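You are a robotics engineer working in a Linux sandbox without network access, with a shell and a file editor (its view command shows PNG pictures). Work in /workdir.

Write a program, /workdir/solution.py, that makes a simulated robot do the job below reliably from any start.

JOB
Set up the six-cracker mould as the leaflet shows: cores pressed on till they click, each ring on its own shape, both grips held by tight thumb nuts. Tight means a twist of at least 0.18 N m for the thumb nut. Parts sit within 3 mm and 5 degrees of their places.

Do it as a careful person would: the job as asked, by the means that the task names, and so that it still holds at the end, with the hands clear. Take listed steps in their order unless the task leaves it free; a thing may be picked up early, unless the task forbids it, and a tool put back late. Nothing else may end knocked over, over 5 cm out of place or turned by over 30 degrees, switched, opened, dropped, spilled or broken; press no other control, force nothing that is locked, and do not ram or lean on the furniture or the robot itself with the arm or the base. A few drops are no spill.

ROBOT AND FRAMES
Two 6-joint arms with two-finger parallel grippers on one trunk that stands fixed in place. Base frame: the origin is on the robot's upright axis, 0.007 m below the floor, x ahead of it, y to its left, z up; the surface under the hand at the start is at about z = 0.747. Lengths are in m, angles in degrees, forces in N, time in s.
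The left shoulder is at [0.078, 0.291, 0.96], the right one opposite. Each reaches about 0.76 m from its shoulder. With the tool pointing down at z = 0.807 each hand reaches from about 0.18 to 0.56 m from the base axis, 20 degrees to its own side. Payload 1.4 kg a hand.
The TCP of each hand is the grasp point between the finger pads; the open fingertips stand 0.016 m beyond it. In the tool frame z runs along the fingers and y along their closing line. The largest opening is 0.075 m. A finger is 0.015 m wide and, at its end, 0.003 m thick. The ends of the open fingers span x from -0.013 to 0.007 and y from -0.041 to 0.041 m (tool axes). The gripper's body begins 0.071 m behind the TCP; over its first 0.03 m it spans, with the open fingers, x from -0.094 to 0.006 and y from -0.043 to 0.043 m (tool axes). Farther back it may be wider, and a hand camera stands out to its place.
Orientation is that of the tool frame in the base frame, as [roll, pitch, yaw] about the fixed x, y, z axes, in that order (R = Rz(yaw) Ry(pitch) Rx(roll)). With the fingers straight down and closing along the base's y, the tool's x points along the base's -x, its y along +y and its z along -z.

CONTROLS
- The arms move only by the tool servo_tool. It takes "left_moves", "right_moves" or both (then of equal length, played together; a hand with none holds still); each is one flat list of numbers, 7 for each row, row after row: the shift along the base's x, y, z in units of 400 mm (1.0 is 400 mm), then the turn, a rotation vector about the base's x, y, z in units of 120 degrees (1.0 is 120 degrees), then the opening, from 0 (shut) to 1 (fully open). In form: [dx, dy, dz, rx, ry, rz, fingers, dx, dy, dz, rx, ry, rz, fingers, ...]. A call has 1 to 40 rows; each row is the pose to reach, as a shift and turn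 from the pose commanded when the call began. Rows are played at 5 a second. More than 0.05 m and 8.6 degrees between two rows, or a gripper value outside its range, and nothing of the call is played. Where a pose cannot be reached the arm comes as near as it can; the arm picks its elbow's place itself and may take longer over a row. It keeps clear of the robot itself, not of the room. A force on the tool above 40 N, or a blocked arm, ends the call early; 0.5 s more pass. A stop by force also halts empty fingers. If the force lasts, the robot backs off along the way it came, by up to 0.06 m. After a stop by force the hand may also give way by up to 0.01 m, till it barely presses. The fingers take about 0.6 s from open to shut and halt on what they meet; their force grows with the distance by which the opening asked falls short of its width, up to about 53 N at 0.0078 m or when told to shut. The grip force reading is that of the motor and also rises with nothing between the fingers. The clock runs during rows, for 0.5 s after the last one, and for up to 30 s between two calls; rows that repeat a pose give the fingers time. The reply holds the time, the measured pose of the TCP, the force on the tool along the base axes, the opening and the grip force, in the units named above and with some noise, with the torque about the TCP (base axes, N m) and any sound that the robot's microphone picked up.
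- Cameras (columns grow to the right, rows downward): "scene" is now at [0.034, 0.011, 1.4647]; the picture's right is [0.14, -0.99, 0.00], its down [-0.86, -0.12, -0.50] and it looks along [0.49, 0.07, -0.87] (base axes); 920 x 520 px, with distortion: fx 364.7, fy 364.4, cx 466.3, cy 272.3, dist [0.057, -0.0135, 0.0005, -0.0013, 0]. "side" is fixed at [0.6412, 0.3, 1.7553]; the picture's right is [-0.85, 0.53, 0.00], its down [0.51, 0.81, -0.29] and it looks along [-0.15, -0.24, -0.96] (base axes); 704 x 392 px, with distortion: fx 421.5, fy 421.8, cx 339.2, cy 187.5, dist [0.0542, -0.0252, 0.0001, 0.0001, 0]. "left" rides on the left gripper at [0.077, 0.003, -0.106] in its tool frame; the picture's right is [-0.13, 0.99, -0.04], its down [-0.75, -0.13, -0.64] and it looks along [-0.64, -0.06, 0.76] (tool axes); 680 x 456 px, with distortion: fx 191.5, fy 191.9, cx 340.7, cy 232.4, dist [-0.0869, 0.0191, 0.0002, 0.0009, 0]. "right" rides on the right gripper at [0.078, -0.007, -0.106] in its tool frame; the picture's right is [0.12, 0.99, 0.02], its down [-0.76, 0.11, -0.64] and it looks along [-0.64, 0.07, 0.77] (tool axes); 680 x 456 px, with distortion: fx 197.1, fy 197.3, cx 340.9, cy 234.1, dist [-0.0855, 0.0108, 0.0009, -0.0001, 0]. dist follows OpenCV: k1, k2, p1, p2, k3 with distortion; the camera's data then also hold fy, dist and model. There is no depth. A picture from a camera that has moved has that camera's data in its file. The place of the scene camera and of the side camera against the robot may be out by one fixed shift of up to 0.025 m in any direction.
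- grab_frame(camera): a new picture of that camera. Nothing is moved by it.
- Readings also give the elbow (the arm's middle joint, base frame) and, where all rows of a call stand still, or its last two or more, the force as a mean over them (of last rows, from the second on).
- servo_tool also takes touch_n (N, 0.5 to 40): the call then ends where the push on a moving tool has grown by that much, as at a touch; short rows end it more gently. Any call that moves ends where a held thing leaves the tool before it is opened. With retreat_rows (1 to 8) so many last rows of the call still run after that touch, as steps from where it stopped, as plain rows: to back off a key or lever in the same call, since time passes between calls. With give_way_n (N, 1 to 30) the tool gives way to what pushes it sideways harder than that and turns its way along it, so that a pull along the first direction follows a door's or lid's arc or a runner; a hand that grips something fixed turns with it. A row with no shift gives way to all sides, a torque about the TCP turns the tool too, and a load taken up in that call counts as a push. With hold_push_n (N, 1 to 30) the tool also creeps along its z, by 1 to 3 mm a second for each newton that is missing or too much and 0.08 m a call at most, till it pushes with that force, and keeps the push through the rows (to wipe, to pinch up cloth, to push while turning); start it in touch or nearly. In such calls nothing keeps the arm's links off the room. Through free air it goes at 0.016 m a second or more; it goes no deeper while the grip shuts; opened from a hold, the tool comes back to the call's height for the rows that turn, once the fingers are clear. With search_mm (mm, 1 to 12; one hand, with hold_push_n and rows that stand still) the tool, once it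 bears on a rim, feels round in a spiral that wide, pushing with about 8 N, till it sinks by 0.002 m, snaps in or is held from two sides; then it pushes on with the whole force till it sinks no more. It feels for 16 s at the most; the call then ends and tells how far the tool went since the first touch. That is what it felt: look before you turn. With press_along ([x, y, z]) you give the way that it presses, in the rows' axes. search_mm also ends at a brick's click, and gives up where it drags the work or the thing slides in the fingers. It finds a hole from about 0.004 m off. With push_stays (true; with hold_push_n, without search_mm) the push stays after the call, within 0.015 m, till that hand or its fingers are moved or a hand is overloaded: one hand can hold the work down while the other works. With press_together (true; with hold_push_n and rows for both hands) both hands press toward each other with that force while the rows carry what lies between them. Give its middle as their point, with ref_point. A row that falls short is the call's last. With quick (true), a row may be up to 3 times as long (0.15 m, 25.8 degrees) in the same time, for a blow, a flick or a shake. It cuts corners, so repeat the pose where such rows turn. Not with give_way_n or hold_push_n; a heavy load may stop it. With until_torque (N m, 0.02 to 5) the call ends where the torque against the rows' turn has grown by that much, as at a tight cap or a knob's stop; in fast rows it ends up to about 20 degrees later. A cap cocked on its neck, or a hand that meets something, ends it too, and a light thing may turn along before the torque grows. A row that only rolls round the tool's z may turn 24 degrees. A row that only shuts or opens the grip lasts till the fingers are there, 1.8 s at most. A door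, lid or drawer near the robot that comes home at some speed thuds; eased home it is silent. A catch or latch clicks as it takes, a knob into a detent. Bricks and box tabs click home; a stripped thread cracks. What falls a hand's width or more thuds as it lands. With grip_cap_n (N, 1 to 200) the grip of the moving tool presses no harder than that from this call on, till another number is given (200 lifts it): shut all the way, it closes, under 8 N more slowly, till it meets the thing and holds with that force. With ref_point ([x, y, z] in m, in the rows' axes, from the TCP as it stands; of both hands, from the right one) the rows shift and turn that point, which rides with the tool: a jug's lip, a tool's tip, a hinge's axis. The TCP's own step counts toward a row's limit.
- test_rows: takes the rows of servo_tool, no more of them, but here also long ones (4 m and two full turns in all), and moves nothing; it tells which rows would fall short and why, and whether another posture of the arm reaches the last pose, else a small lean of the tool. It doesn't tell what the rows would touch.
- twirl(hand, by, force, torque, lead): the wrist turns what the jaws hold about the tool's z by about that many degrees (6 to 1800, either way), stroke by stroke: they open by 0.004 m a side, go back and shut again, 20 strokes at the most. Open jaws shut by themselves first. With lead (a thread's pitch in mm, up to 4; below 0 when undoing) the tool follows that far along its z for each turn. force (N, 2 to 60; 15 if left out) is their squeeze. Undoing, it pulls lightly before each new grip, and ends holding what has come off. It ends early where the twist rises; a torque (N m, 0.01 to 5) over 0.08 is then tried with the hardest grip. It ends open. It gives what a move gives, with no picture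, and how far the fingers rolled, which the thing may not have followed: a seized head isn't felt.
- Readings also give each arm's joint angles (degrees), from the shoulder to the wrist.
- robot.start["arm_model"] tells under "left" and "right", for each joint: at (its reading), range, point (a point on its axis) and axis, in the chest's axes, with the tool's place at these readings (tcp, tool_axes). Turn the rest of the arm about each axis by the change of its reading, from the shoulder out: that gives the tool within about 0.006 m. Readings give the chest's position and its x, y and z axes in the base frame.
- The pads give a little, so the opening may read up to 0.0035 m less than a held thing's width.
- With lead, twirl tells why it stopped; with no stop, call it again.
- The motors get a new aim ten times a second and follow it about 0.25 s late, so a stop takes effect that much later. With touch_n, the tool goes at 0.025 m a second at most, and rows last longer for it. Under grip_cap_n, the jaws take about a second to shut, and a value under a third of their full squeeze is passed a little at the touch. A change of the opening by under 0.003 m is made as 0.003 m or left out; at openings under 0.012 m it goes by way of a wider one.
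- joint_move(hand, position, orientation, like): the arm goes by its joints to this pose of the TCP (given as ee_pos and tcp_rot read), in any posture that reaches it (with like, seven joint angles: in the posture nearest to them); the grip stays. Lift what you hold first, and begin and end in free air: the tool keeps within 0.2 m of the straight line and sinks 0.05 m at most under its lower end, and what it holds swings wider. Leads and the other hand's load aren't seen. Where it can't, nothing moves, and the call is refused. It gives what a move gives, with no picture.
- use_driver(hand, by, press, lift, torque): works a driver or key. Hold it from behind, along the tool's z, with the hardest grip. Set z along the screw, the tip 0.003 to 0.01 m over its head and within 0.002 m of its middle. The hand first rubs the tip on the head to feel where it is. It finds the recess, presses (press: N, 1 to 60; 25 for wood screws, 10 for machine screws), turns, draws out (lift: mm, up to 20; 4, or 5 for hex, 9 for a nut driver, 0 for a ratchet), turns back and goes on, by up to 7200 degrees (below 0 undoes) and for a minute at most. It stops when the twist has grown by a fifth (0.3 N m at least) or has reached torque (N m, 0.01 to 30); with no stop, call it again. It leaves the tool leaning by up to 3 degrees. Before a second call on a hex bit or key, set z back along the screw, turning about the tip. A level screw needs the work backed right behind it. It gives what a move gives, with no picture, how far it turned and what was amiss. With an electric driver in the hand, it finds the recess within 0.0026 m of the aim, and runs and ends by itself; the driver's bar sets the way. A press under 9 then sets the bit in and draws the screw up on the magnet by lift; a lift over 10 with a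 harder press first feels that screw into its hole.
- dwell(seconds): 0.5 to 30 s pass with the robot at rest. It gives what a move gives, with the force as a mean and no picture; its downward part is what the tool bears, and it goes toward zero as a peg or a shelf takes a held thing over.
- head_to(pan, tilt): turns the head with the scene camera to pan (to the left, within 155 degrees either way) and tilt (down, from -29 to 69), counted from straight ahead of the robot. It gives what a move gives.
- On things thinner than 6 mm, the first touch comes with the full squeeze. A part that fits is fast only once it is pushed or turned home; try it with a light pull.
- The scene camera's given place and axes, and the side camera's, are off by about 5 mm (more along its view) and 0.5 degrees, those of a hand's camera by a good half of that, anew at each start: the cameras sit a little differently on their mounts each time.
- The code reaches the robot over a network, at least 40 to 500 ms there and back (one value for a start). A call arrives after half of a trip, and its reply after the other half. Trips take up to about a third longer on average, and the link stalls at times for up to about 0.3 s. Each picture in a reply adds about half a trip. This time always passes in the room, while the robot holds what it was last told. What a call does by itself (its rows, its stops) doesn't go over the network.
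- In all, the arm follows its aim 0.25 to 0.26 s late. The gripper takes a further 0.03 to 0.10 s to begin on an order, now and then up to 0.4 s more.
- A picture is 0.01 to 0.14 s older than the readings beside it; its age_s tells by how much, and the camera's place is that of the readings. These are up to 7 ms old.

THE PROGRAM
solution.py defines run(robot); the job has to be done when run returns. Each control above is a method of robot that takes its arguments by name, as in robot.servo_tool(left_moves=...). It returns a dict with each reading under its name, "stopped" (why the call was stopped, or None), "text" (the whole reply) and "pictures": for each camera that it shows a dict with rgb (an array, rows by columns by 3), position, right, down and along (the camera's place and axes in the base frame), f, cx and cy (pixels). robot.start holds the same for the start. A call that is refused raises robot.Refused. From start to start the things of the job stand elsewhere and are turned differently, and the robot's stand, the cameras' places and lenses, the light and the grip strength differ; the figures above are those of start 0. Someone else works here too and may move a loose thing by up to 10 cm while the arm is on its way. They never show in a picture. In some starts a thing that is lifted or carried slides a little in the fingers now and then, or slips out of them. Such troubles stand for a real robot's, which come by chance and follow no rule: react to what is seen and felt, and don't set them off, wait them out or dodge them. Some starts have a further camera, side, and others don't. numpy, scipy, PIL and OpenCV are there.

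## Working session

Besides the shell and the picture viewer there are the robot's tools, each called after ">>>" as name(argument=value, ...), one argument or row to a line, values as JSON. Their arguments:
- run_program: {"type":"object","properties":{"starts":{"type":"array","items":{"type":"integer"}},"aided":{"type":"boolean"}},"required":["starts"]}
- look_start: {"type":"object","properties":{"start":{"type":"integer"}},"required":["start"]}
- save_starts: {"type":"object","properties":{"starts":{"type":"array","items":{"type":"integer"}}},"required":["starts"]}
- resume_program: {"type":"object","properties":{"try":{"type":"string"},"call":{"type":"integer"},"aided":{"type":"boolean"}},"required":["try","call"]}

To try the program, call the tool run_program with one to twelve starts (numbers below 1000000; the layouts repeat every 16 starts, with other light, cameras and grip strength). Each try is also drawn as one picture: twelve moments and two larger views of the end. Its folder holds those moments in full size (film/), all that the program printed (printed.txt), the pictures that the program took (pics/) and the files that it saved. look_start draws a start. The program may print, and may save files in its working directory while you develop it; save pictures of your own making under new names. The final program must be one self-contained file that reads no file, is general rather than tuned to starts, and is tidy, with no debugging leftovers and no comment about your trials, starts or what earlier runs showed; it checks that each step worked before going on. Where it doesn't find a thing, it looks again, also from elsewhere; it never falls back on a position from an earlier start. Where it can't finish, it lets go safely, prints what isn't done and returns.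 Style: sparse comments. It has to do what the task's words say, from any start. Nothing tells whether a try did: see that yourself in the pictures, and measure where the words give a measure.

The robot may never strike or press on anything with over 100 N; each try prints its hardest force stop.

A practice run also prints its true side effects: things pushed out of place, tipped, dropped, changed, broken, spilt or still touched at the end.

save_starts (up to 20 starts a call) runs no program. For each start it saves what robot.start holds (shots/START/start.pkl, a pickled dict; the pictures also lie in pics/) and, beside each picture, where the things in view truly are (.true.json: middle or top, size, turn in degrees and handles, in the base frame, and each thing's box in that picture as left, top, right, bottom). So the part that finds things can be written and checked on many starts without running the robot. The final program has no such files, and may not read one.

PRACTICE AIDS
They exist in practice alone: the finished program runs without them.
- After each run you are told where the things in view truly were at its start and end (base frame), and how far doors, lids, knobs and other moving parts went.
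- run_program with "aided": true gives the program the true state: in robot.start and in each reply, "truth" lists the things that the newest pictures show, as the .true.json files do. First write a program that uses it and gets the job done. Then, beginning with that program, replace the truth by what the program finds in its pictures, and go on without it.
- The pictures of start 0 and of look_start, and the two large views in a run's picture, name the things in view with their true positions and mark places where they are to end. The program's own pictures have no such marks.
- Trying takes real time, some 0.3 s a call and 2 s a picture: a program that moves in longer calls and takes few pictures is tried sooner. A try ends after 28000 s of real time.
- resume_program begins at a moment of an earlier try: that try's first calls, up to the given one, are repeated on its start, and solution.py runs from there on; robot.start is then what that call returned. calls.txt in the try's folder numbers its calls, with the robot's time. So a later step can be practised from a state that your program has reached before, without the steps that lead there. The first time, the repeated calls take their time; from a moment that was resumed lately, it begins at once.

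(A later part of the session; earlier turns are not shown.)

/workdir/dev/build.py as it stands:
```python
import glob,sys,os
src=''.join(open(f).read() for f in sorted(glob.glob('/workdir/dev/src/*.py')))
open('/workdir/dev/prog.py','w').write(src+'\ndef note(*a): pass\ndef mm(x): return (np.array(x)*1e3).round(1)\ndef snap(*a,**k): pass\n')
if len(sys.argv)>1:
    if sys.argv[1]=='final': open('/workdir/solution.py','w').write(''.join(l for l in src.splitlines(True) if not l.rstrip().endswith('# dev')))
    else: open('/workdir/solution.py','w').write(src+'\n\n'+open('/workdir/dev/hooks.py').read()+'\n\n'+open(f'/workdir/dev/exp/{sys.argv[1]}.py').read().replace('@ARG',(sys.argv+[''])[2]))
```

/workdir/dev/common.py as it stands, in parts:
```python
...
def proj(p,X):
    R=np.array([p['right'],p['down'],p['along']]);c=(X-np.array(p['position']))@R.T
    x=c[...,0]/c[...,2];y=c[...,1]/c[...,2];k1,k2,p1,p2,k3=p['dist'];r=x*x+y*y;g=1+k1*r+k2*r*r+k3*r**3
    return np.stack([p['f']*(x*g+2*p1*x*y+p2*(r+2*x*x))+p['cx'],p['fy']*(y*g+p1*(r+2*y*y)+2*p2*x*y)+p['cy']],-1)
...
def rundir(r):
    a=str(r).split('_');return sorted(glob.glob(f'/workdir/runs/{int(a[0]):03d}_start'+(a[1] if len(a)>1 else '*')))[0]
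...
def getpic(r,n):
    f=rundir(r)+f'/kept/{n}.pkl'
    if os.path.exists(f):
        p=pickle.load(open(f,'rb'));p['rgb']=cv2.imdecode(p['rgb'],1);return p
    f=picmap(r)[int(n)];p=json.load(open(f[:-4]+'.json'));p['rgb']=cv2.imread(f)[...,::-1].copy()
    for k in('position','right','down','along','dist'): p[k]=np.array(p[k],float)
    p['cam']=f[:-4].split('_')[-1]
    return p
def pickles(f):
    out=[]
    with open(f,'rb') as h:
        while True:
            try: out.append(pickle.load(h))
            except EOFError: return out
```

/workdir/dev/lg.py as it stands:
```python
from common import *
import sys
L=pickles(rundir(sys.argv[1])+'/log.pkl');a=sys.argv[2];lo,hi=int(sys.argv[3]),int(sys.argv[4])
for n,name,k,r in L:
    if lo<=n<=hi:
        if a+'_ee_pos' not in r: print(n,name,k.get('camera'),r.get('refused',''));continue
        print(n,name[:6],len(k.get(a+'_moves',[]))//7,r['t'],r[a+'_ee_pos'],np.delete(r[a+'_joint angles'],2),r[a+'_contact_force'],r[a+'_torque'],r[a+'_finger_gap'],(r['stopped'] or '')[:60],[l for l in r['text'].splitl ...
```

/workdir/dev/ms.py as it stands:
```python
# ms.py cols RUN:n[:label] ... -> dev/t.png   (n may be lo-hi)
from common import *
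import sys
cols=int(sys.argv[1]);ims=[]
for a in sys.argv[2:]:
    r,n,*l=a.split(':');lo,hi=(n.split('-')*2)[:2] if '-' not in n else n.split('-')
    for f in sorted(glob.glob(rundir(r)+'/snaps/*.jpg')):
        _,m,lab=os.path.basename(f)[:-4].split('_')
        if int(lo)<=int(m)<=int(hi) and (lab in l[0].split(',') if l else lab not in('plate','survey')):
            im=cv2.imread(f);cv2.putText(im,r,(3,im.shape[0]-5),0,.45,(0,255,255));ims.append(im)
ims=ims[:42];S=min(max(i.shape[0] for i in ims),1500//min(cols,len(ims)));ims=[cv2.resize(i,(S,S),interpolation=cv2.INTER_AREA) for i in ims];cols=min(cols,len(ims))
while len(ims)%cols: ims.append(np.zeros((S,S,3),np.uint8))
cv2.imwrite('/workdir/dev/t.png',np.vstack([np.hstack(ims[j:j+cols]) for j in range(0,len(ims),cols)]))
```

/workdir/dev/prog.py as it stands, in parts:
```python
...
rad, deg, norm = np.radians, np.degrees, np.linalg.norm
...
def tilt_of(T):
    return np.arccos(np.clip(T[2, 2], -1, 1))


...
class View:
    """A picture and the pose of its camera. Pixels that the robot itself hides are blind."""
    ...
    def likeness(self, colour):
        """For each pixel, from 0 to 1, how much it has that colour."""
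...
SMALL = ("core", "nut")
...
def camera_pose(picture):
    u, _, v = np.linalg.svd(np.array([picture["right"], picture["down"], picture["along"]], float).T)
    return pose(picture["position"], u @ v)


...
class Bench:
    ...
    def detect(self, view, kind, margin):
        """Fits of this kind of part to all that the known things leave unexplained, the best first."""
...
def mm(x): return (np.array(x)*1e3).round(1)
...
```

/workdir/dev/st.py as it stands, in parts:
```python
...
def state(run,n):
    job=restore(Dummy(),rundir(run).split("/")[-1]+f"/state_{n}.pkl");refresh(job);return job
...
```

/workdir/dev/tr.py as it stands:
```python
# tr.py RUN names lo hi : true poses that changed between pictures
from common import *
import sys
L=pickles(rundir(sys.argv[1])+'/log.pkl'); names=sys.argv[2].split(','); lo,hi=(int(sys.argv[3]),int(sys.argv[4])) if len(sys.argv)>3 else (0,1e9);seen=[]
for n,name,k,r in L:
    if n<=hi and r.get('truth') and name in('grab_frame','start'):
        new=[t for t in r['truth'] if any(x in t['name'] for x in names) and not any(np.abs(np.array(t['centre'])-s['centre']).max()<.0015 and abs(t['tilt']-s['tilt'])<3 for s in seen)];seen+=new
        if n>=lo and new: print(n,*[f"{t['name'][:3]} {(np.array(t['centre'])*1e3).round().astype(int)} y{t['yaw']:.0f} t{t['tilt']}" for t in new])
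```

```bash
cd /workdir; cat dev/src/b_vision.py
```

```text
# ---------------------------------------------------------------- shapes

class Prism:
    """Upright prism over a convex outline. It is hollow if it has a wall, and its top edge may be bevelled."""

    def __init__(self, colour, sides, width, low, high, wall=0.0, length=None, centre=(0, 0), turn=0.0, bevel=0.0):
        self.colour, self.low, self.high, self.wall = colour, low, high, wall
        angles = turn + 2 * np.pi * np.arange(sides) / sides
        self.normals = n = np.c_[np.cos(angles), np.sin(angles), np.zeros(sides)]
        half = np.full(sides, width / 2)
        half[1::2] = (length or width) / 2
        self.offsets = half + n[:, :2] @ centre
        self.centre = np.array([*centre, (low + high) / 2])
        profile = [(0, low), (0, high - bevel)] + [(bevel, high)] * bool(bevel) + [(wall, high), (wall, low)] * bool(wall)
        self.rims = [self.corners(self.offsets - inset) + z * UP for inset, z in profile]
        self.faces = [-UP, n] + [n + UP] * bool(bevel) + [UP] + [-n, -UP] * bool(wall)
        self.points = np.vstack([self.rims[0], self.rims[0] + (high - low) * UP])
        self.radius = norm(self.points - self.centre, axis=1).max()

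    def filled(self, d=(0, 0, 0)):
        return Prism(self.colour, len(self.normals), 2 * self.offsets[0], self.low + d[2], self.high + d[2], 0.0,
                     2 * self.offsets[1], d[:2], angle_of(self.normals[0]))

    def corners(self, offsets):
        a, b = np.roll(self.normals, 1, 0), self.normals
        da, db = np.roll(offsets, 1), offsets
        det = a[:, 0] * b[:, 1] - a[:, 1] * b[:, 0]
        return np.c_[(da * b[:, 1] - db * a[:, 1]) / det, (db * a[:, 0] - da * b[:, 0]) / det, 0 * det]

    def silhouette(self, eye, step):
        """Points along the outline seen from eye, and the outward direction across the line of sight."""
        foot, n = self.rims[0], self.normals
        facing = n @ eye > self.offsets
        edge = (facing != np.roll(facing, 1)) & (self.high > self.low)
        starts, ends, outs = [foot[edge]], [self.rims[1][edge]], [(n + np.roll(n, 1, 0))[edge]]
        for rim, face, next_face in zip(self.rims, self.faces, self.faces[1:]):
            edge = ((eye - rim) * face).sum(1) * ((eye - rim) * next_face).sum(1) < 0
            starts.append(rim[edge])
            ends.append(np.roll(rim, -1, 0)[edge])
            outs.append((face + next_face)[edge])
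        starts, runs, outs = np.vstack(starts), np.vstack(ends) - np.vstack(starts), np.vstack(outs)
        lengths = norm(np.cross(runs, starts - eye), axis=1) / norm(starts - eye, axis=1) + 1e-9
        total = np.cumsum(lengths)
        s = np.arange(step / 2, total[-1], step)
        i = np.searchsorted(total, s)
        X = starts[i] + runs[i] * (1 - (total[i] - s) / lengths[i])[:, None]
        out = np.cross(runs[i], X - eye)
        return X, out * (np.sign((out * outs[i]).sum(1)) / norm(out, axis=1))[:, None]

    def hit(self, eye, X):
        """Where the rays from eye through X first meet the prism: 1 at X, infinite for a miss."""
        def span(normals, offsets):
            rate = (X - eye) @ normals.T + 1e-15
            t = (offsets - normals @ eye) / rate
            return np.where(rate < 0, t, -np.inf).max(1), np.where(rate > 0, t, np.inf).min(1)

        first, last = span(np.vstack([self.normals, UP, -UP]), np.r_[self.offsets, self.high, -self.low])
        if self.wall:
            enter, leave = span(self.normals, self.offsets - self.wall)
            first = np.where((enter < first) & (first < leave), leave, first)
        return np.where((first <= last) & (first > 0), first, np.inf)


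# ---------------------------------------------------------------- pictures

# Each colour is a stretch in (red against green, yellow against blue), as logarithms.
COLOURS = {
    "white": [(0.0, 0.0), (0.02, 0.06)],
    "board": [(0.22, 0.45), (0.28, 0.62)],
    "table": [(-0.30, -0.25), (-0.35, -0.60)],
    "green": [(-0.35, 0.25), (-0.55, 0.65)],
    "pink": [(0.45, -0.05), (1.00, -0.10)],
    "yellow": [(0.12, 1.00), (0.30, 1.50)],
    "brown": [(0.62, 0.45), (0.85, 0.75)],
}
GROUNDS = ("white", "board", "table")
CHROMA_STEP, CHROMA_BINS = 0.025, 160
GAMMA = 1.3
SWELL = 4.0


def chroma(rgb, white):
    L = np.log(rgb / white + 8)
    return np.stack([L[..., 0] - L[..., 1], (L[..., 0] + L[..., 1]) / 2 - L[..., 2]], -1)


class Palette:
    """What the colours of the job look like to one camera."""

    def __init__(self):
        self.white = np.ones(3, np.float32)
        self.colours = {name: np.array(ends) for name, ends in COLOURS.items()}
        self.update()

    def update(self):
        axis = (np.arange(CHROMA_BINS) - CHROMA_BINS / 2 + 0.5) * CHROMA_STEP
        grid = np.stack(np.meshgrid(axis, axis, indexing="ij"), -1)
        far = {}
        for name, shades in self.colours.items():
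            for a, b in zip(shades, shades[1:]):
                t = np.clip((grid - a) @ (b - a) / ((b - a) @ (b - a) + 1e-9), 0, 1)
                far[name] = np.minimum(far.get(name, np.inf), norm((grid - a - t[..., None] * (b - a)) * [1.4, 1], axis=-1))
        self.tables = {}
        for name, own in far.items():
            other = np.min([d * (1 if n in GROUNDS else 2) for n, d in far.items() if n != name], 0)
            self.tables[name] = np.clip(0.5 + 1.2 * (other - own) / (other + own + 1e-6), 0, 1).astype(np.float32).ravel()
        # White in the shade takes on much of the colour round it.
        tinge = np.max([grid @ c.mean(0) / norm(c.mean(0)) ** 2 for name, c in self.colours.items() if name != "white"], 0)
        self.tables["white"] = np.clip(1.3 - 1.2 * tinge, 0, 1).astype(np.float32).ravel()


class View:
    """A picture and the pose of its camera. Pixels that the robot itself hides are blind."""

    def __init__(self, picture, T, palette):
        self.rgb = np.asarray(picture["rgb"], np.float32)
        self.T, self.palette = T, palette
        self.focal = np.array([picture["f"], picture.get("fy", picture["f"])])
        self.middle = np.array([picture["cx"], picture["cy"]])
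        self.dist = np.array(picture.get("dist", np.zeros(5)), float)
        self.blind = np.zeros(self.rgb.shape[:2], np.float32)
        self.maps, self.bins = {}, None

    @property
    def eye(self):
        return self.T[:3, 3]

    def project(self, X):
        c = (X - self.eye) @ self.T[:3, :3]
        depth = np.maximum(c[..., 2], 1e-4)
        x, y = c[..., 0] / depth, c[..., 1] / depth
        k1, k2, p1, p2, k3 = self.dist
        r = np.minimum(x * x + y * y, 6.0)
        g = 1 + r * (k1 + r * (k2 + r * k3))
        u = np.stack([x * g + 2 * p1 * x * y + p2 * (r + 2 * x * x), y * g + 2 * p2 * x * y + p1 * (r + 2 * y * y)], -1)
        return np.where((r < 6)[..., None], u, 9 * u / norm(u + 1e-9, axis=-1, keepdims=True)) * self.focal + self.middle

    def on_level(self, pixels, z):
        """The points at height z that these pixels show."""
        u = (np.array(pixels, float).reshape(-1, 1, 2) - self.middle) / self.focal
        rays = np.c_[cv2.undistortPoints(u, np.eye(3), self.dist)[:, 0], np.ones(len(u))] @ self.T[:3, :3].T
        return self.eye + rays * ((z - self.eye[2]) / np.minimum(rays[:, 2], -0.02))[:, None]

    def pixel_size(self, point):
        return norm(point - self.eye) / self.focal[0]

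    def sample(self, image, pixels, outside=0.0):
        grid = pixels.astype(np.float32).reshape(-1, pixels.shape[-2], 2)
        if not grid.size:
            return np.zeros(pixels.shape[:-1] + image.shape[2:], np.float32)
        values = cv2.remap(image, grid, None, cv2.INTER_LINEAR, borderValue=outside)
        return values.reshape(pixels.shape[:-1] + image.shape[2:])

    def sees(self, pixels):
        return self.sample(self.blind, pixels, 1.0) < 0.01

    def likeness(self, colour):
        """For each pixel, from 0 to 1, how much it has that colour."""
        if self.bins is None:
            cell = np.clip(chroma(self.rgb, self.palette.white) / CHROMA_STEP + CHROMA_BINS / 2, 0, CHROMA_BINS - 1)
            self.bins = cell[..., 0].astype(int) * CHROMA_BINS + cell[..., 1].astype(int)
        if colour not in self.maps:
            self.maps[colour] = self.palette.tables[colour][self.bins]
            if colour == "white":
                self.maps[colour] *= np.clip(self.rgb[..., 1] / 20 - 1, 0, 1)
        return self.maps[colour]

    def repaint(self):
        self.maps, self.bins = {}, None

    def mask(self, X, margin):
        """The pixels that a convex body ahead of the camera covers."""
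        hull = cv2.convexHull(self.project(X).round().astype(np.int32))
        image = cv2.fillConvexPoly(np.zeros(self.blind.shape, np.uint8), hull, 1)
        return cv2.polylines(image, [hull], True, 1, 2 * margin) > 0

    def cover(self, X, margin):
        """The same for a body that may reach behind the camera."""
        def ahead(points):
            local = (points - self.eye) @ self.T[:3, :3]
            return points[2.3 * local[:, 2] > norm(local[:, :2], axis=1)]

        if len(ahead(X)) < len(X):
            X = ahead(np.linspace(X[:, None], X[None], 9).reshape(-1, 3))
        return self.mask(X, margin) if len(X) >= 3 else np.zeros(self.blind.shape, bool)

    def hide(self, X, margin):
        self.blind[self.cover(X, margin)] = 1

    def blobs(self, colour, least):
        count, _, stats, centres = cv2.connectedComponentsWithStats(
            ((self.likeness(colour) > 0.5) & (self.blind == 0)).astype(np.uint8))
        keep = [i for i in range(1, count) if stats[i, cv2.CC_STAT_AREA] >= least]
        return centres[keep], stats[keep, cv2.CC_STAT_AREA]


# ---------------------------------------------------------------- fitting shapes to pictures

def outline(view, shape, T, others=(), gap=2.5):
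    """The visible outline of a shape at pose T: points and directions in its own frame, and colours."""
    eye = apply(inv(T), view.eye)
    parts = []
    for prism in shape:
        size = view.pixel_size(apply(T, prism.centre))
        X, out = prism.silhouette(eye, max(gap * size, min(prism.radius / 12, 0.006)))
        if prism.wall:
            keep = np.isinf(prism.hit(eye, X + 1.5 * size * out))
            X, out = X[keep], out[keep]
        parts.append((X, out * size, np.full(len(X), prism.colour, object), np.full(len(X), id(prism))))
    X, out, colours, owners = (np.concatenate(p) for p in zip(*parts))
    world = apply(T, X - out)
    sight = world - view.eye
    keep = np.ones(len(X), bool)
    for other, place in [(shape, T), *others]:
        local, local_eye = apply(inv(place), world), apply(inv(place), view.eye)
        for prism in other:
            near = norm(np.cross(apply(place, prism.centre) - view.eye, sight), axis=1) < prism.radius * norm(sight, axis=1)
            near &= owners != id(prism)
            if near.any():
                keep[near] &= prism.hit(local_eye, local[near]) > 1
    return X[keep], out[keep], colours[keep]


def contrast(view, edge, T, shifts=np.zeros((1, 3)), depth=1.5):
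    """How well an outline parts its colour from the rest, for each shift; and the share that is in view."""
    X, out, colours = edge
    total, seen = np.zeros(len(shifts)), np.zeros(len(shifts))
    for colour in set(colours):
        own = colours == colour
        inner, outer = (view.project(apply(T, X[own] + s * depth * out[own]) + shifts[:, None]) for s in (-1, 1))
        visible = view.sees(inner) & view.sees(outer)
        like = view.likeness(colour)
        total += ((view.sample(like, inner) - view.sample(like, outer)) * visible).sum(1)
        seen += visible.sum(1)
    return total / np.maximum(seen, 0.5 * len(X) + 1), seen / (len(X) + 1e-9)


def disc(radius, step, heights=(0,)):
    axis = np.arange(-np.ceil(radius / step), np.ceil(radius / step) + 1) * step
    return np.array([(x, y, z) for x in axis for y in axis for z in heights if np.hypot(x, y) <= radius + step / 2])


def search(views, shape, poses, radius, others=()):
    """These poses, each at its best shift of up to radius, the best first."""
    size = views[0].pixel_size(poses[0][:3, 3])
    step = max(1.5 * size, radius / 10)
    shifts = disc(radius, step, (0, -0.002, 0.002, -0.004, 0.004) if len(views) > 1 else (0,))
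    found = []
    for T in poses:
        scores = np.mean([contrast(v, outline(v, shape, T, others, 4), T, shifts, max(1.5, 0.8 * step / size))[0] for v in views], 0)
        found.append((scores.max(), shifted(T, shifts[scores.argmax()])))
    return sorted(found, key=lambda f: -f[0])


def find_edges(view, edge, T, reach):
    """Looks for the true edge across each point of an outline, up to reach pixels away."""
    X, out, colours = edge
    at = view.project(apply(T, X))
    along = view.project(apply(T, X + 0.1 * np.cross(out, (X - apply(inv(T), view.eye))) / norm(T[:3, 3] - view.eye))) - at
    across = np.c_[along[:, 1], -along[:, 0]] / (norm(along, axis=1, keepdims=True) + 1e-12)
    across *= np.sign(((view.project(apply(T, X + out)) - at) * across).sum(1))[:, None]
    steps = np.arange(-reach - 5, reach + 5.1, 0.5)
    lines = at[:, None] + steps[:, None] * across[:, None]
    like = np.zeros(lines.shape[:2])
    for colour in set(colours):
        like[colours == colour] = view.sample(view.likeness(colour), lines[colours == colour])
    sums = np.cumsum(like, 1)
    middle = np.arange(10, len(steps) - 10)
    drop = (sums[:, middle - 1] - sums[:, middle - 6] - sums[:, middle + 5] + sums[:, middle]) / 5
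    best = (drop * (1 - 0.3 * (steps[middle] / reach) ** 2)).argmax(1)
    rows = np.arange(len(X))
    near = middle[best][:, None] + np.arange(-10, 11)
    window = lines[rows[:, None], near]
    rgb = view.sample(view.rgb, window) ** GAMMA * 255 ** (1 - GAMMA)

    # The edge is placed by the part of the inner colour that shading of the outer one cannot produce.
    inner, outer = rgb[:, 4:7].mean(1), rgb[:, -6:-2].mean(1) + 1
    shade = outer / norm(outer, axis=1, keepdims=True)
    brighter = ((inner - outer) * shade).sum(1, keepdims=True) * shade
    hue = inner - outer - brighter
    signal = hue + brighter / (1 + (norm(hue, axis=1, keepdims=True) / 6) ** 4)
    slope = -gaussian_filter1d(np.einsum("nsc,nc->ns", rgb, signal), 1.6, order=1, mode="nearest")
    peak = slope[:, 6:-6].argmax(1) + 6
    before, top, after = (slope[rows, peak + i] for i in (-1, 0, 1))
    where = steps[near[rows, peak]] + 0.25 * (after - before) / np.maximum(2 * top - before - after, 1e-6)
    good = (drop[rows, best] > 0.35) & view.sees(window[:, 6:-6]).all(1) & (top >= np.maximum(before, after))
    return X[good], (at + where[:, None] * across)[good], across[good]


def twisted(T, d):
    return pose(T[:3, 3] + d[:3], rot(d[3:]) @ T[:3, :3])


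def difference(A, B):
    return np.r_[A[:3, 3] - B[:3, 3], rotvec(A[:3, :3] @ B[:3, :3].T)]


class Fit:
    """Pose of a shape fitted to the edges in some views, held near T by sigma (shifts, then turns, in these axes).

    Blur and shade move all edges in or out alike; that swell is fitted too, so that it does not pass for distance."""

    def __init__(self, views, shape, T, sigma, others=(), reaches=(5, 3, 2), axes=np.eye(3)):
        scaled = np.kron(np.eye(2), axes) / sigma
        prior, stiffness, swell = T, block_diag(scaled @ scaled.T, SWELL), 0.0
        for reach in reaches:
            edges = [outline(view, shape, T, others) for view in views]
            marks = [find_edges(view, edge, T, reach) for view, edge in zip(views, edges)]

            def misses(P):
                return swell + np.concatenate([((v.project(apply(P, X)) - at) * n).sum(1) for v, (X, at, n) in zip(views, marks)])

            for _ in range(3):
                miss = misses(T)
                J = np.stack([(misses(twisted(T, 1e-5 * d)) - miss) / 1e-5 for d in np.eye(6)] + [np.ones(len(miss))], 1)
                weight = 1 / (1 + (miss / (0.25 * reach)) ** 2) / (0.5 * reach) ** 2
                normal = J.T @ (J * weight[:, None])
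                step = -np.linalg.solve(normal + stiffness, J.T @ (weight * miss) + stiffness @ np.r_[difference(T, prior), swell])
                T, swell = twisted(T, step[:6]), swell + step[6]
        self.T, self.information = T, normal[:6, :6]
        self.swell = swell  # dev
        self.count = int((abs(miss) < 0.8).sum())
        self.share = self.count / (sum(len(edge[0]) for edge in edges) + 1e-9)
        scores, seen = np.array([contrast(v, edge, T) for v, edge in zip(views, edges)])[..., 0].T
        self.found = self.share / (seen.mean() + 1e-9)
        self.merit = min((scores.mean() + self.share / max(seen.mean(), 0.5)) / 2, 0.15 + scores[seen > 0.4].min(initial=1))
```

```bash
cd /workdir; cat dev/st.py; cat dev/common.py | head -50; sed -n 70,90p dev/hooks.py; grep -n "TROUBLE\|AUDIT\|audit\|STATE" runs/038_start85/notes.txt | cut -c1-200 | head -30
```

```text
import sys; sys.path.insert(0,'/workdir/dev')
import types
src=open('/workdir/dev/prog.py').read()+'\n'+open('/workdir/dev/hooks.py').read()
exec(compile(src,'prog','exec'),globals())
from common import rundir,pickles,getpic
class Dummy:
    Refused=Exception
def state(run,n):
    job=restore(Dummy(),rundir(run).split("/")[-1]+f"/state_{n}.pkl");refresh(job);return job
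KIND=_KIND
def snap(*a,**k): pass
NOTES=[]
def note(*a): NOTES.append(' '.join(map(str,a)))
import pickle,json,glob,numpy as np,cv2
np.set_printoptions(precision=4,suppress=True,linewidth=160)
def load(s): return pickle.load(open(f'/workdir/shots/{s}/start.pkl','rb'))
def truth(s):
    th={}
    for f in glob.glob(f'/workdir/shots/{s}/pics/*.true.json'):
        for t in json.load(open(f))['things']: th[(t['name'],tuple(t['centre']))]=t
    return [th[k] for k in sorted(th)]
def proj(p,X):
    R=np.array([p['right'],p['down'],p['along']]);c=(X-np.array(p['position']))@R.T
    x=c[...,0]/c[...,2];y=c[...,1]/c[...,2];k1,k2,p1,p2,k3=p['dist'];r=x*x+y*y;g=1+k1*r+k2*r*r+k3*r**3
    return np.stack([p['f']*(x*g+2*p1*x*y+p2*(r+2*x*x))+p['cx'],p['fy']*(y*g+p1*(r+2*y*y)+2*p2*x*y)+p['cy']],-1)
def ortho(p,z,x0,x1,y0,y1,res):
    xs=np.arange(x1,x0,-res);ys=np.arange(y1,y0,-res)
    X,Y=np.meshgrid(xs,ys,indexing='ij')
    uv=proj(p,np.stack([X,Y,np.full_like(X,z)],-1)).astype(np.float32)
    return cv2.remap(p['rgb'],uv[...,0],uv[...,1],cv2.INTER_CUBIC)
import os
def rundir(r):
    a=str(r).split('_');return sorted(glob.glob(f'/workdir/runs/{int(a[0]):03d}_start'+(a[1] if len(a)>1 else '*')))[0]
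def picmap(r):
    run=rundir(r);fs=[f for f in sorted(glob.glob(run+'/pics/*.png'),key=lambda f:int(os.path.basename(f).split('_')[0])) if not os.path.basename(f).startswith('000')]
    ns=[int(l.split()[0]) for l in open(run+'/calls.txt') if 'grab_frame' in l]
    return dict(zip(ns[len(ns)-len(fs):],fs))
def getpic(r,n):
    f=rundir(r)+f'/kept/{n}.pkl'
    if os.path.exists(f):
        p=pickle.load(open(f,'rb'));p['rgb']=cv2.imdecode(p['rgb'],1);return p
    f=picmap(r)[int(n)];p=json.load(open(f[:-4]+'.json'));p['rgb']=cv2.imread(f)[...,::-1].copy()
    for k in('position','right','down','along','dist'): p[k]=np.array(p[k],float)
    p['cam']=f[:-4].split('_')[-1]
    return p
def pickles(f):
    out=[]
    with open(f,'rb') as h:
        while True:
            try: out.append(pickle.load(h))
            except EOFError: return out
        if c: used.append(min(c, key=lambda p: norm(p.middle - d - t['centre'])))
        else: out.append(f"MISSED {_KIND[t['name']]} {t['centre']} t{t['tilt']}")
    out += [f'EXTRA {p.kind} {p.middle.round(3)}' for p in B.loose if p not in used]
    if out: note('audit', cell.robot.n, '; '.join(out))
def refresh(job):
    for p in job.bench.parts:
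        q = Part(p.kind, job.bench.k, p.T)
        for a, b in q.__dict__.items():
            if a in ('shape', 'body', 'bulk', 'pinch', 'half_height') or a not in p.__dict__: setattr(p, a, b)
    for pal in [job.palette] + [a.palette for a in job.arms]: pal.update()
    for a in job.arms: a.errors = np.r_[a.errors, np.zeros(30 - len(a.errors))]; a.__dict__.setdefault('width', 0.075)
    job.setbacks, job.whim = 0, np.random.default_rng(0)
    job.bench.__dict__.setdefault('home', job.bench.board); job.bench.__dict__.setdefault('strip', 0.04)
    for s, t in zip(job.bench.seats, sum(leaflet_steps(job.bench.k), [])):
        for a, b in t.__dict__.items():
            if a not in ('part', 'done'): setattr(s, a, b)
4:TROUBLE 61 a nut is not where it was seen ['inspect', 'locate']
8:STATE 69 0 0 0 0
22:STATE 94 0 0 0 0
35:STATE 116 0 0 0 0
42:TROUBLE 123 there is no room to take a core ['draw_board', '<genexpr>', 'deliver', 'take', 'regrasp']
44:STATE 128 0 0 0 0
58:STATE 153 0 0 0 0
65:audit 172 MISSED nut [0.388, -0.108, 0.759] t0; EXTRA nut [0.338 0.281 0.761]
66:STATE 173 0 0 0 0
81:audit 196 MISSED nut [0.388, -0.108, 0.759] t0; EXTRA nut [0.338 0.281 0.761]
82:STATE 197 0 0 1 0
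99:audit 224 MISSED nut [0.388, -0.108, 0.759] t0; EXTRA nut [0.338 0.281 0.761]
100:STATE 225 0 0 2 0
102:TROUBLE 229 a nut is not where it was seen ['advance', '<genexpr>', 'deliver', 'inspect', 'locate']
104:audit 236 MISSED nut [0.388, -0.108, 0.759] t0
105:STATE 237 0 0 2 0
125:audit 268 MISSED nut [0.388, -0.108, 0.759] t0
126:STATE 269 0 0 2 0
161:STATE 360 0 0 2 1
179:STATE 389 0 0 2 1
```

```bash
cd /workdir; cat > dev/q1.py <<'E'
from st import *
run='38_85'
L={n:r for n,name,k,r in pickles(rundir(run)+'/log.pkl') if name=='grab_frame'}
for n in L:
    if n<70 and n>50 or n in(172,):
        print(n,getpic(run,n)['cam'],[(t['centre'],t['tilt']) for t in L[n]['truth'] if 'nut' in t['name']])
job=state(run,69)
print([(p.kind,mm(p.middle),p.lying) for p in job.bench.parts if p.kind=='nut'],job.bench.phantoms)
a=getpic(run,172)['rgb'][100:420,200:760,::-1];b=getpic(run,68)['rgb'][60:380,200:760,::-1]
cv2.imwrite('dev/t.png',cv2.resize(np.vstack([b,a]),None,fx=1.6,fy=1.6,interpolation=cv2.INTER_CUBIC))
E
python3 dev/q1.py
```

```text
51 right [([0.435, 0.29, 0.759], 0), ([0.493, -0.108, 0.759], 0)]
53 right [([0.435, 0.29, 0.759], 0), ([0.493, -0.108, 0.759], 0)]
55 right [([0.435, 0.29, 0.759], 0), ([0.493, -0.108, 0.759], 0)]
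57 scene [([0.435, 0.29, 0.759], 0), ([0.493, -0.108, 0.759], 0)]
59 left [([0.465, 0.284, 0.759], 0), ([0.493, -0.108, 0.759], 0)]
61 left [([0.465, 0.284, 0.759], 0), ([0.493, -0.108, 0.759], 0)]
68 scene [([0.465, 0.284, 0.759], 0), ([0.493, -0.108, 0.759], 0)]
172 scene [([0.359, 0.284, 0.759], 0), ([0.388, -0.108, 0.759], 0)]
[('nut', array([465.8, 281.3, 761.3]), np.False_), ('nut', array([ 492.4, -110.1,  761.3]), np.False_)] [array([0.4352, 0.2906, 0.7613])]
```

View /workdir/dev/t.png

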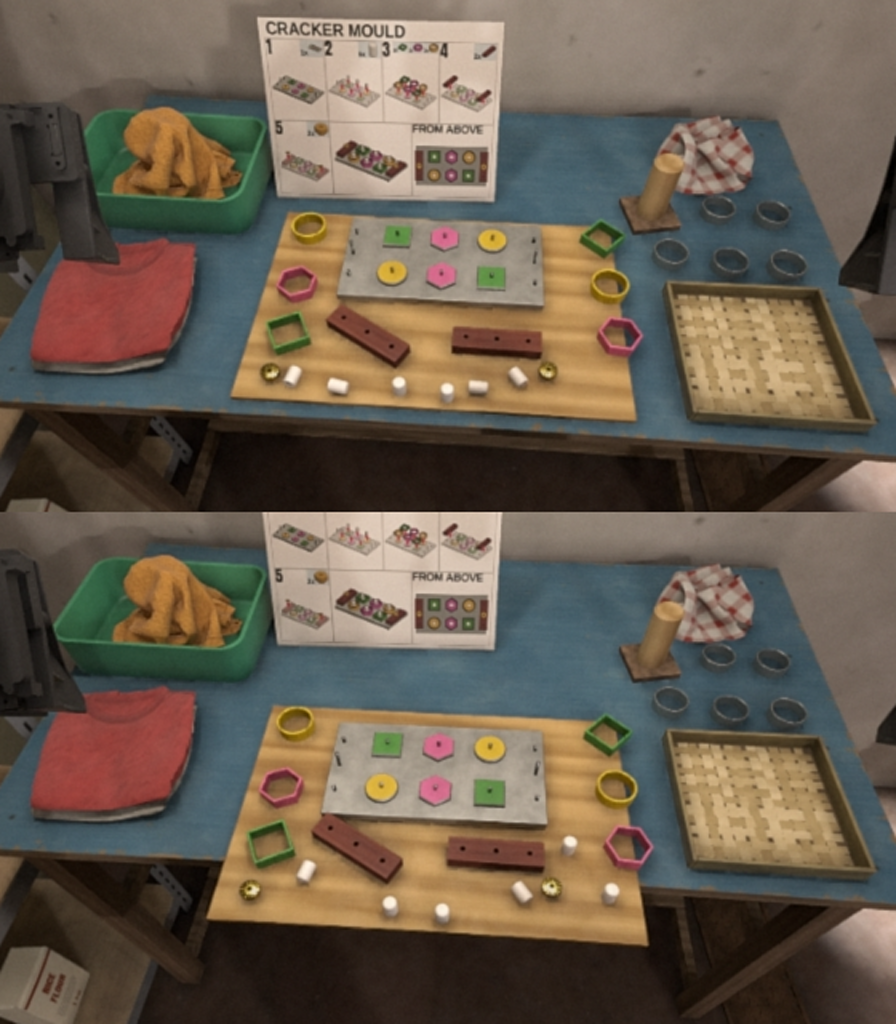

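```bash
cd /workdir; cat dev/cb.sh; cat > dev/q2.py <<'E'
from st import *
import sys
run=sys.argv[1];n=int(sys.argv[2])
job=state(run,n+1);B=job.bench
p=getpic(run,n);v=View(p,job.head_error@camera_pose(p),job.palette)
B.parts=[q for q in B.parts if q.seat or q.kind not in SMALL]
real=B.match
def m(views,part,pixel,r):
    f=real(views,part,pixel,r);print(np.round(pixel),round(r,4),f and (mm(f.T[:3,3]),round(f.merit,2),round(deg(tilt_of(f.T)))));return f
B.match=m
B.detect(v,'nut',0.05)
print({k:c.round(2).tolist() for k,c in job.palette.colours.items() if k in('board','yellow')})
L={n:r for n,name,k,r in pickles(rundir(run)+'/log.pkl') if name=='grab_frame'}
rows=[]
for t in L[n]['truth']:
    if 'nut' in t['name']:
        u=proj(p,np.array(t['centre'])).astype(int);s=np.s_[u[1]-20:u[1]+20,u[0]-20:u[0]+20]
        rows+=[v.rgb[s][...,::-1],np.repeat(v.likeness('yellow')[s][...,None]*255,3,2)]
cv2.imwrite('dev/t.png',cv2.resize(np.hstack(rows).astype(np.uint8),None,fx=5,fy=5,interpolation=cv2.INTER_NEAREST))
E
python3 dev/q2.py 38_85 172
```

```text
#!/bin/bash
cd /workdir; python3 dev/build.py >/dev/null; (python3 dev/c1.py bench 0 > /tmp/a0 2>&1 & python3 dev/c1.py bench 1 > /tmp/a1 2>&1; wait); cat /tmp/a0 /tmp/a1 | sort > /tmp/cb.txt
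python3 - <<'E'
import numpy as np,re
L=open('/tmp/cb.txt').read().strip().split('\n')
print('; '.join(l.split('|')[0] for l in L if 'missed  extra  ' not in l))
A=np.array([[float(x) for x in re.findall(r'-?\d\.\d\d|nan',l)] for l in L if '|' in l]);np.set_printoptions(precision=2,suppress=True)
print('mean',np.nanmean(A,0));print('p10 ',np.nanpercentile(A,10,axis=0))
E
[354. 336.] 0.0085 (array([360.1, 281.5, 761.3]), np.float64(0.83), 0)
{'board': [[0.1599999964237213, 0.36000001430511475], [0.20999999344348907, 0.49000000953674316]], 'yellow': [[0.22, 1.42], [0.18, 1.08], [0.14, 0.87], [0.13, 0.88], [0.14, 0.69]]}Traceback (most recent call last):
  File "/workdir/dev/q2.py", line 17, in <module>
    u=proj(p,np.array(t['centre'])).astype(int);s=np.s_[u[1]-20:u[1]+20,u[0]-20:u[0]+20]
      ^^^^
NameError: name 'proj' is not defined
```

View /workdir/dev/t.png

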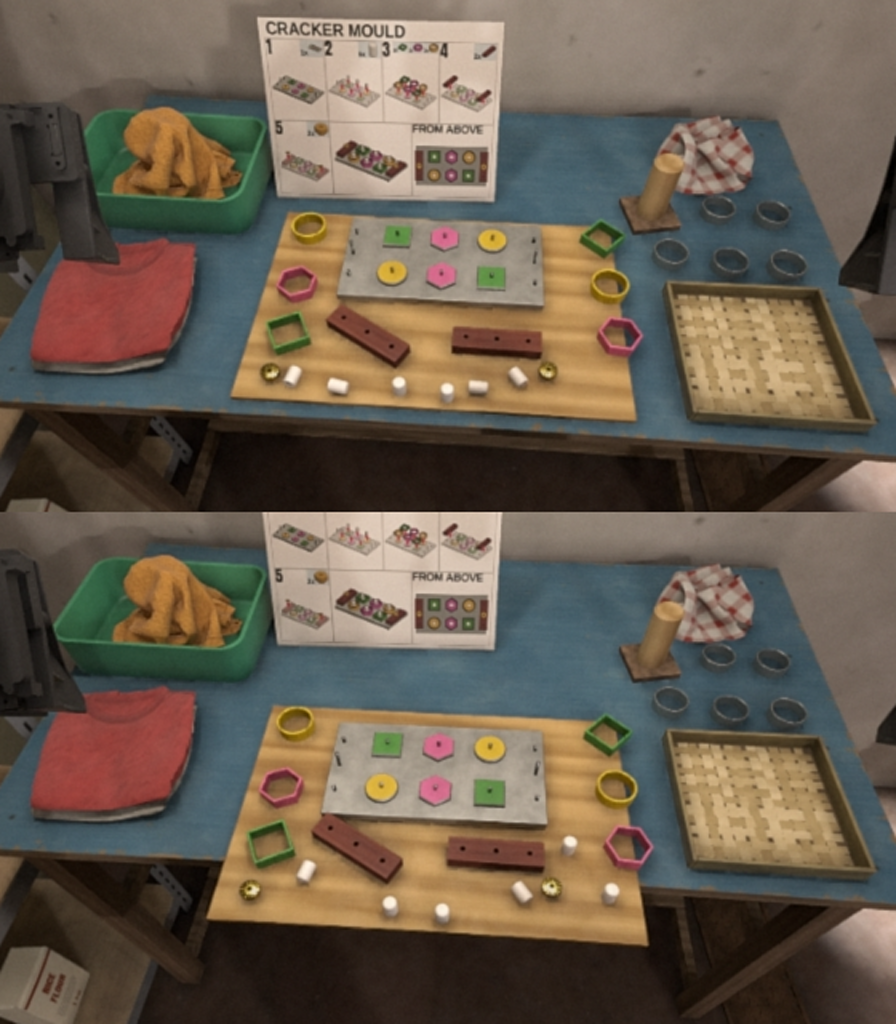

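```bash
cd /workdir; sed -i 's/^import sys$/import sys\nfrom common import proj/' dev/q2.py; python3 dev/q2.py 38_85 172 | tail -1 | cut -c1-50
```

```text
{'board': [[0.1599999964237213, 0.3600000143051147
```

View /workdir/dev/t.png

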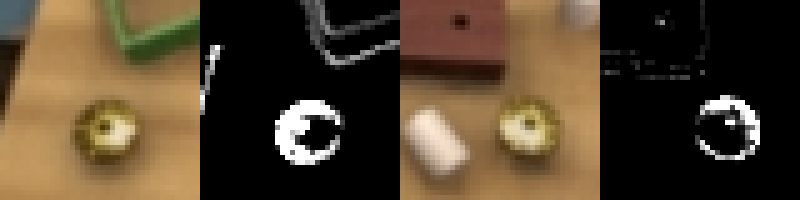

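```bash
cd /workdir; grep -n "tighten\|  grip\|  stroke\|twists\|TROUBLE" runs/038_start87/notes.txt | sed -n '4,60p' | cut -c1-170; grep -n "PINCH" dev/src/a_geometry.py
```

```text
132:  grip 269 [ 1.6  0.4 -0.1] 25.2 twist -0.01
133:  stroke 270 140.0 [ 0.9 -0.6 -1.1] twist 0.06 
134:  grip 274 [ 2.4 -1.  -1.7] 24.8 twist 0.03
135:  stroke 275 279.0 [ 1.5 -1.7 -2.4] twist 0.08 
136:  grip 279 [ 2.7 -0.8 -0.6] 25.5 twist 0.0
137:  stroke 280 419.0 [ 1.2 -1.8 -2.3] twist 0.03 
138:  grip 284 [ 2.5 -0.9 -0.9] 25.2 twist -0.02
139:  stroke 285 559.0 [ 1.  -1.8 -2.2] twist 0.07 
140:  grip 289 [ 2.4 -0.4 -0.3] 25.2 twist -0.02
141:  stroke 290 698.0 [ 1.2 -2.3 -1.6] twist 0.11 
142:  grip 294 [ 2.2 -0.7  0. ] 25.2 twist -0.04
143:  stroke 295 838.0 [ 1.5 -2.2 -1.1] twist 0.12 
144:  grip 299 [ 2.2 -0.7  0.1] 24.8 twist -0.01
145:  stroke 300 936.0 [-2.3 -8.4 -1.6] twist -0.03 stopped in row 16 
146:  twists [ 0.    0.    0.01  0.   -0.01  0.    0.01] 0.08 []
147:  grip 315 [ 2.2 -0.9 -0.2] 24.8 twist -0.02
148:  stroke 316 1075.0 [ 0.8 -1.8 -1.3] twist 0.07 
149:  grip 320 [ 2.2 -0.9  0.2] 25.2 twist 0.01
150:  stroke 321 1215.0 [ 0.6 -1.9 -1.2] twist 0.1 
151:  grip 325 [ 2.  -0.2 -0.3] 24.8 twist -0.04
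152:  stroke 326 1306.0 [-2.3 -8.4 -1.8] twist -0.03 stopped in row 16 
153:  twists [ 0.    0.01 -0.02 -0.02  0.01 -0.01  0.01] 0.08 []
154:  grip 341 [ 1.8 -0.8  0.3] 25.2 twist -0.04
155:  stroke 342 1446.0 [ 1.  -1.7 -1.1] twist 0.09 
156:  grip 346 [ 1.5 -1.  -0. ] 24.8 twist -0.02
157:  stroke 347 1535.0 [-4.  -8.6 -1.7] twist -0.07 stopped in row 15 
158:TROUBLE 357 stopped in row 2 (right hand): the held thing left the tool; the commanded pose is now the measured one ['advance', 'tighten', 'twist_tight', 'servo']
161:tighten right nut right 25.0 [ 90. -50.]
162:  grip 370 [1.1 0.1 0.6] 24.8 twist 0.04
163:  stroke 371 140.0 [ 0.1 -2.3 -0.9] twist 0.1 
164:  grip 375 [ 2.  -0.1 -0.8] 25.2 twist -0.02
165:  stroke 376 279.0 [ 1.9 -3.8 -2.4] twist 0.13 
166:  grip 380 [ 1.9 -0.6 -0.2] 24.8 twist -0.02
167:  stroke 381 373.0 [-1.9 -9.4 -2. ] twist -0.06 stopped in row 15 
168:  twists [ 0.   -0.06 -0.03 -0.06 -0.03 -0.01 -0.01] 0.1 []
169:  grip 396 [ 1.7 -0.4 -0.4] 25.2 twist -0.02
170:  stroke 397 513.0 [ 1.5 -4.1 -2. ] twist 0.06 
171:  grip 401 [ 1.5 -0.6  0.5] 24.8 twist -0.01
172:  stroke 402 652.0 [ 0.9 -3.3 -1. ] twist 0.1 
173:  grip 406 [ 1.4 -0.5 -1.1] 25.2 twist -0.01
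174:  stroke 407 792.0 [ 1.3 -3.5 -2.7] twist 0.06 
175:  grip 411 [ 1.2 -0.8  0.7] 25.2 twist -0.05
176:  stroke 412 932.0 [ 1.4 -4.  -1.2] twist 0.14 
177:  grip 416 [ 1.2 -1.1 -0.9] 25.2 twist 0.01
178:  stroke 417 990.0 [9.6 1.8 1.2] twist 0.04 stopped in row 10 
179:TROUBLE 425 stopped in row 1 (right hand): the held thing left the tool; the commanded pose is now the measured one ['advance', 'tighten', 'twist_tight', 'servo']
182:tighten right nut right 20.0 [ 83. -43.]
183:  grip 438 [ 0.7 -0.1 -2.5] 24.8 twist 0.04
184:  stroke 439 121.0 [ 18.9 -11.9   2.8] twist -0.01 stopped in row 19 
185:TROUBLE 449 stopped in row 2 (right hand): the held thing left the tool; the commanded pose is now the measured one ['advance', 'tighten', 'twist_tight', 'servo']
188:tighten right nut right 30.0 [ 90. -50.]
189:  grip 462 [ 1.2  0.  -1.4] 25.2 twist 0.04
190:  stroke 463 61.0 [13.3  2.4  3.3] twist 0.0 stopped in row 10 
191:  twists [ 0.   -0.05 -0.03 -0.04  0.   -0.02 -0.02] 0.08 []
192:  grip 478 [ 1.3 -0.4  0.1] 24.8 twist -0.08
193:  stroke 479 99.0 [8.4 7.3 2.3] twist 0.02 stopped in row 7 (
194:  twists [0.   0.31 0.36] 0.08 []
85:PINCH = np.array([0.001, 0, 0.008])
92:    return pose(point - R @ PINCH, R)
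```

```bash
cd /workdir; python3 dev/nf.py 38_87 | cut -c1-200; python3 dev/tr.py 38_87 nut 255 500 | cut -c1-150 | head -20; python3 dev/lg.py 38_87 right 296 304 | cut -c1-200; python3 dev/ms.py 5 38_87:262-268 38_87:358-368 38_87:455-461
```

```text
38_87 h0/0.61 
 M61 t180(true 0 off 8) l50>35 h90/0.84 
 M83 t90(true 90 off 6) l-25>50 h0/1.19 FLIPPED h0/0.67 
 M233 t0(true 0 off 4) r20>20S 3.8 4.9 1.3 Tr25.0 !357 stopped in row 2 (right Tr25.0 !425 stopped in row 1 (right Tr20.0 !449 stopped in row 2 (right Tr30.0 h0/1.31 
 M500 t180(true 180 off 8) r50>35 !510 stopped in row 14 (right h0/1.25 
 M520 t180(true 180 off 6) r50>35 h90/1.43 
 M540 t90(true 90 off 3) l50>35 !543 there is no room to h90/1.54 
 M552 t90(true 90 off 5) l45>29 h0/0.67 
 M575 t0(true 0 off 6) l15>15S 5.4 1.9 Tl15.0
258 thu [ 571 -113  795] y123 t0
365 thu [ 569 -113  791] y43 t0
433 thu [ 568 -113  789] y-139 t0
296 servo_ 2 531.4 [0.5792, -0.0907, 0.8115] [ 25.   66.7  40.4  59.5 114.3  74.5] [6.2, 3.7, 2.8] [-0.05, 0.02, -0.01] 0.0252  []
297 servo_ 3 532.8 [0.5783, -0.0915, 0.8086] [ 25.   66.6  40.9  59.3 114.3  74.5] [2.4, 1.1, -1.0] [-0.04, 0.0, -0.02] 0.0405  []
298 servo_ 23 538.1 [0.5765, -0.0966, 0.8106] [ 18.2  65.9  42.1  58.4  65.4 -68.9] [-9.8, -2.7, 0.2] [-0.02, -0.04, -0.03] 0.0405  []
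299 servo_ 3 540.2 [0.5789, -0.0964, 0.8112] [ 18.2  66.1  41.5  58.4  65.6 -69. ] [5.8, 1.9, 2.5] [-0.08, 0.07, -0.01] 0.0248  []
300 servo_ 21 546.5 [0.5718, -0.0987, 0.8121] [ 22.9  54.2  65.6  33.8 101.9  29.5] [4.1, 2.5, 2.1] [0.01, 0.06, -0.03] 0.0248 stopped in row 16 (right hand): the torque grew by the amoun []
301 joint_ 0 547.4 [0.5721, -0.0993, 0.8122] [ 22.8  54.2  65.6  33.8 102.   29.5] [-0.4, -0.4, 1.1] [0.04, -0.05, 0.0] 0.0248  []
302 servo_ 2 548.5 [0.5722, -0.0996, 0.8123] [ 22.8  54.2  65.6  33.8 102.   29.5] [-0.1, 0.2, 1.3] [0.06, 0.07, 0.02] 0.0248  []
303 servo_ 3 549.9 [0.5722, -0.0997, 0.8122] [ 22.7  54.2  65.6  33.8 102.   29.5] [0.0, -1.3, 0.5] [0.01, -0.01, 0.01] 0.0408  []
304 servo_ 10 552.6 [0.573, -0.0943, 0.8149] [ 20.1  53.3  67.2  30.9  78.8 -21.5] [-10.2, -3.1, 0.9] [-0.02, -0.07, -0.08] 0.0408  []
```

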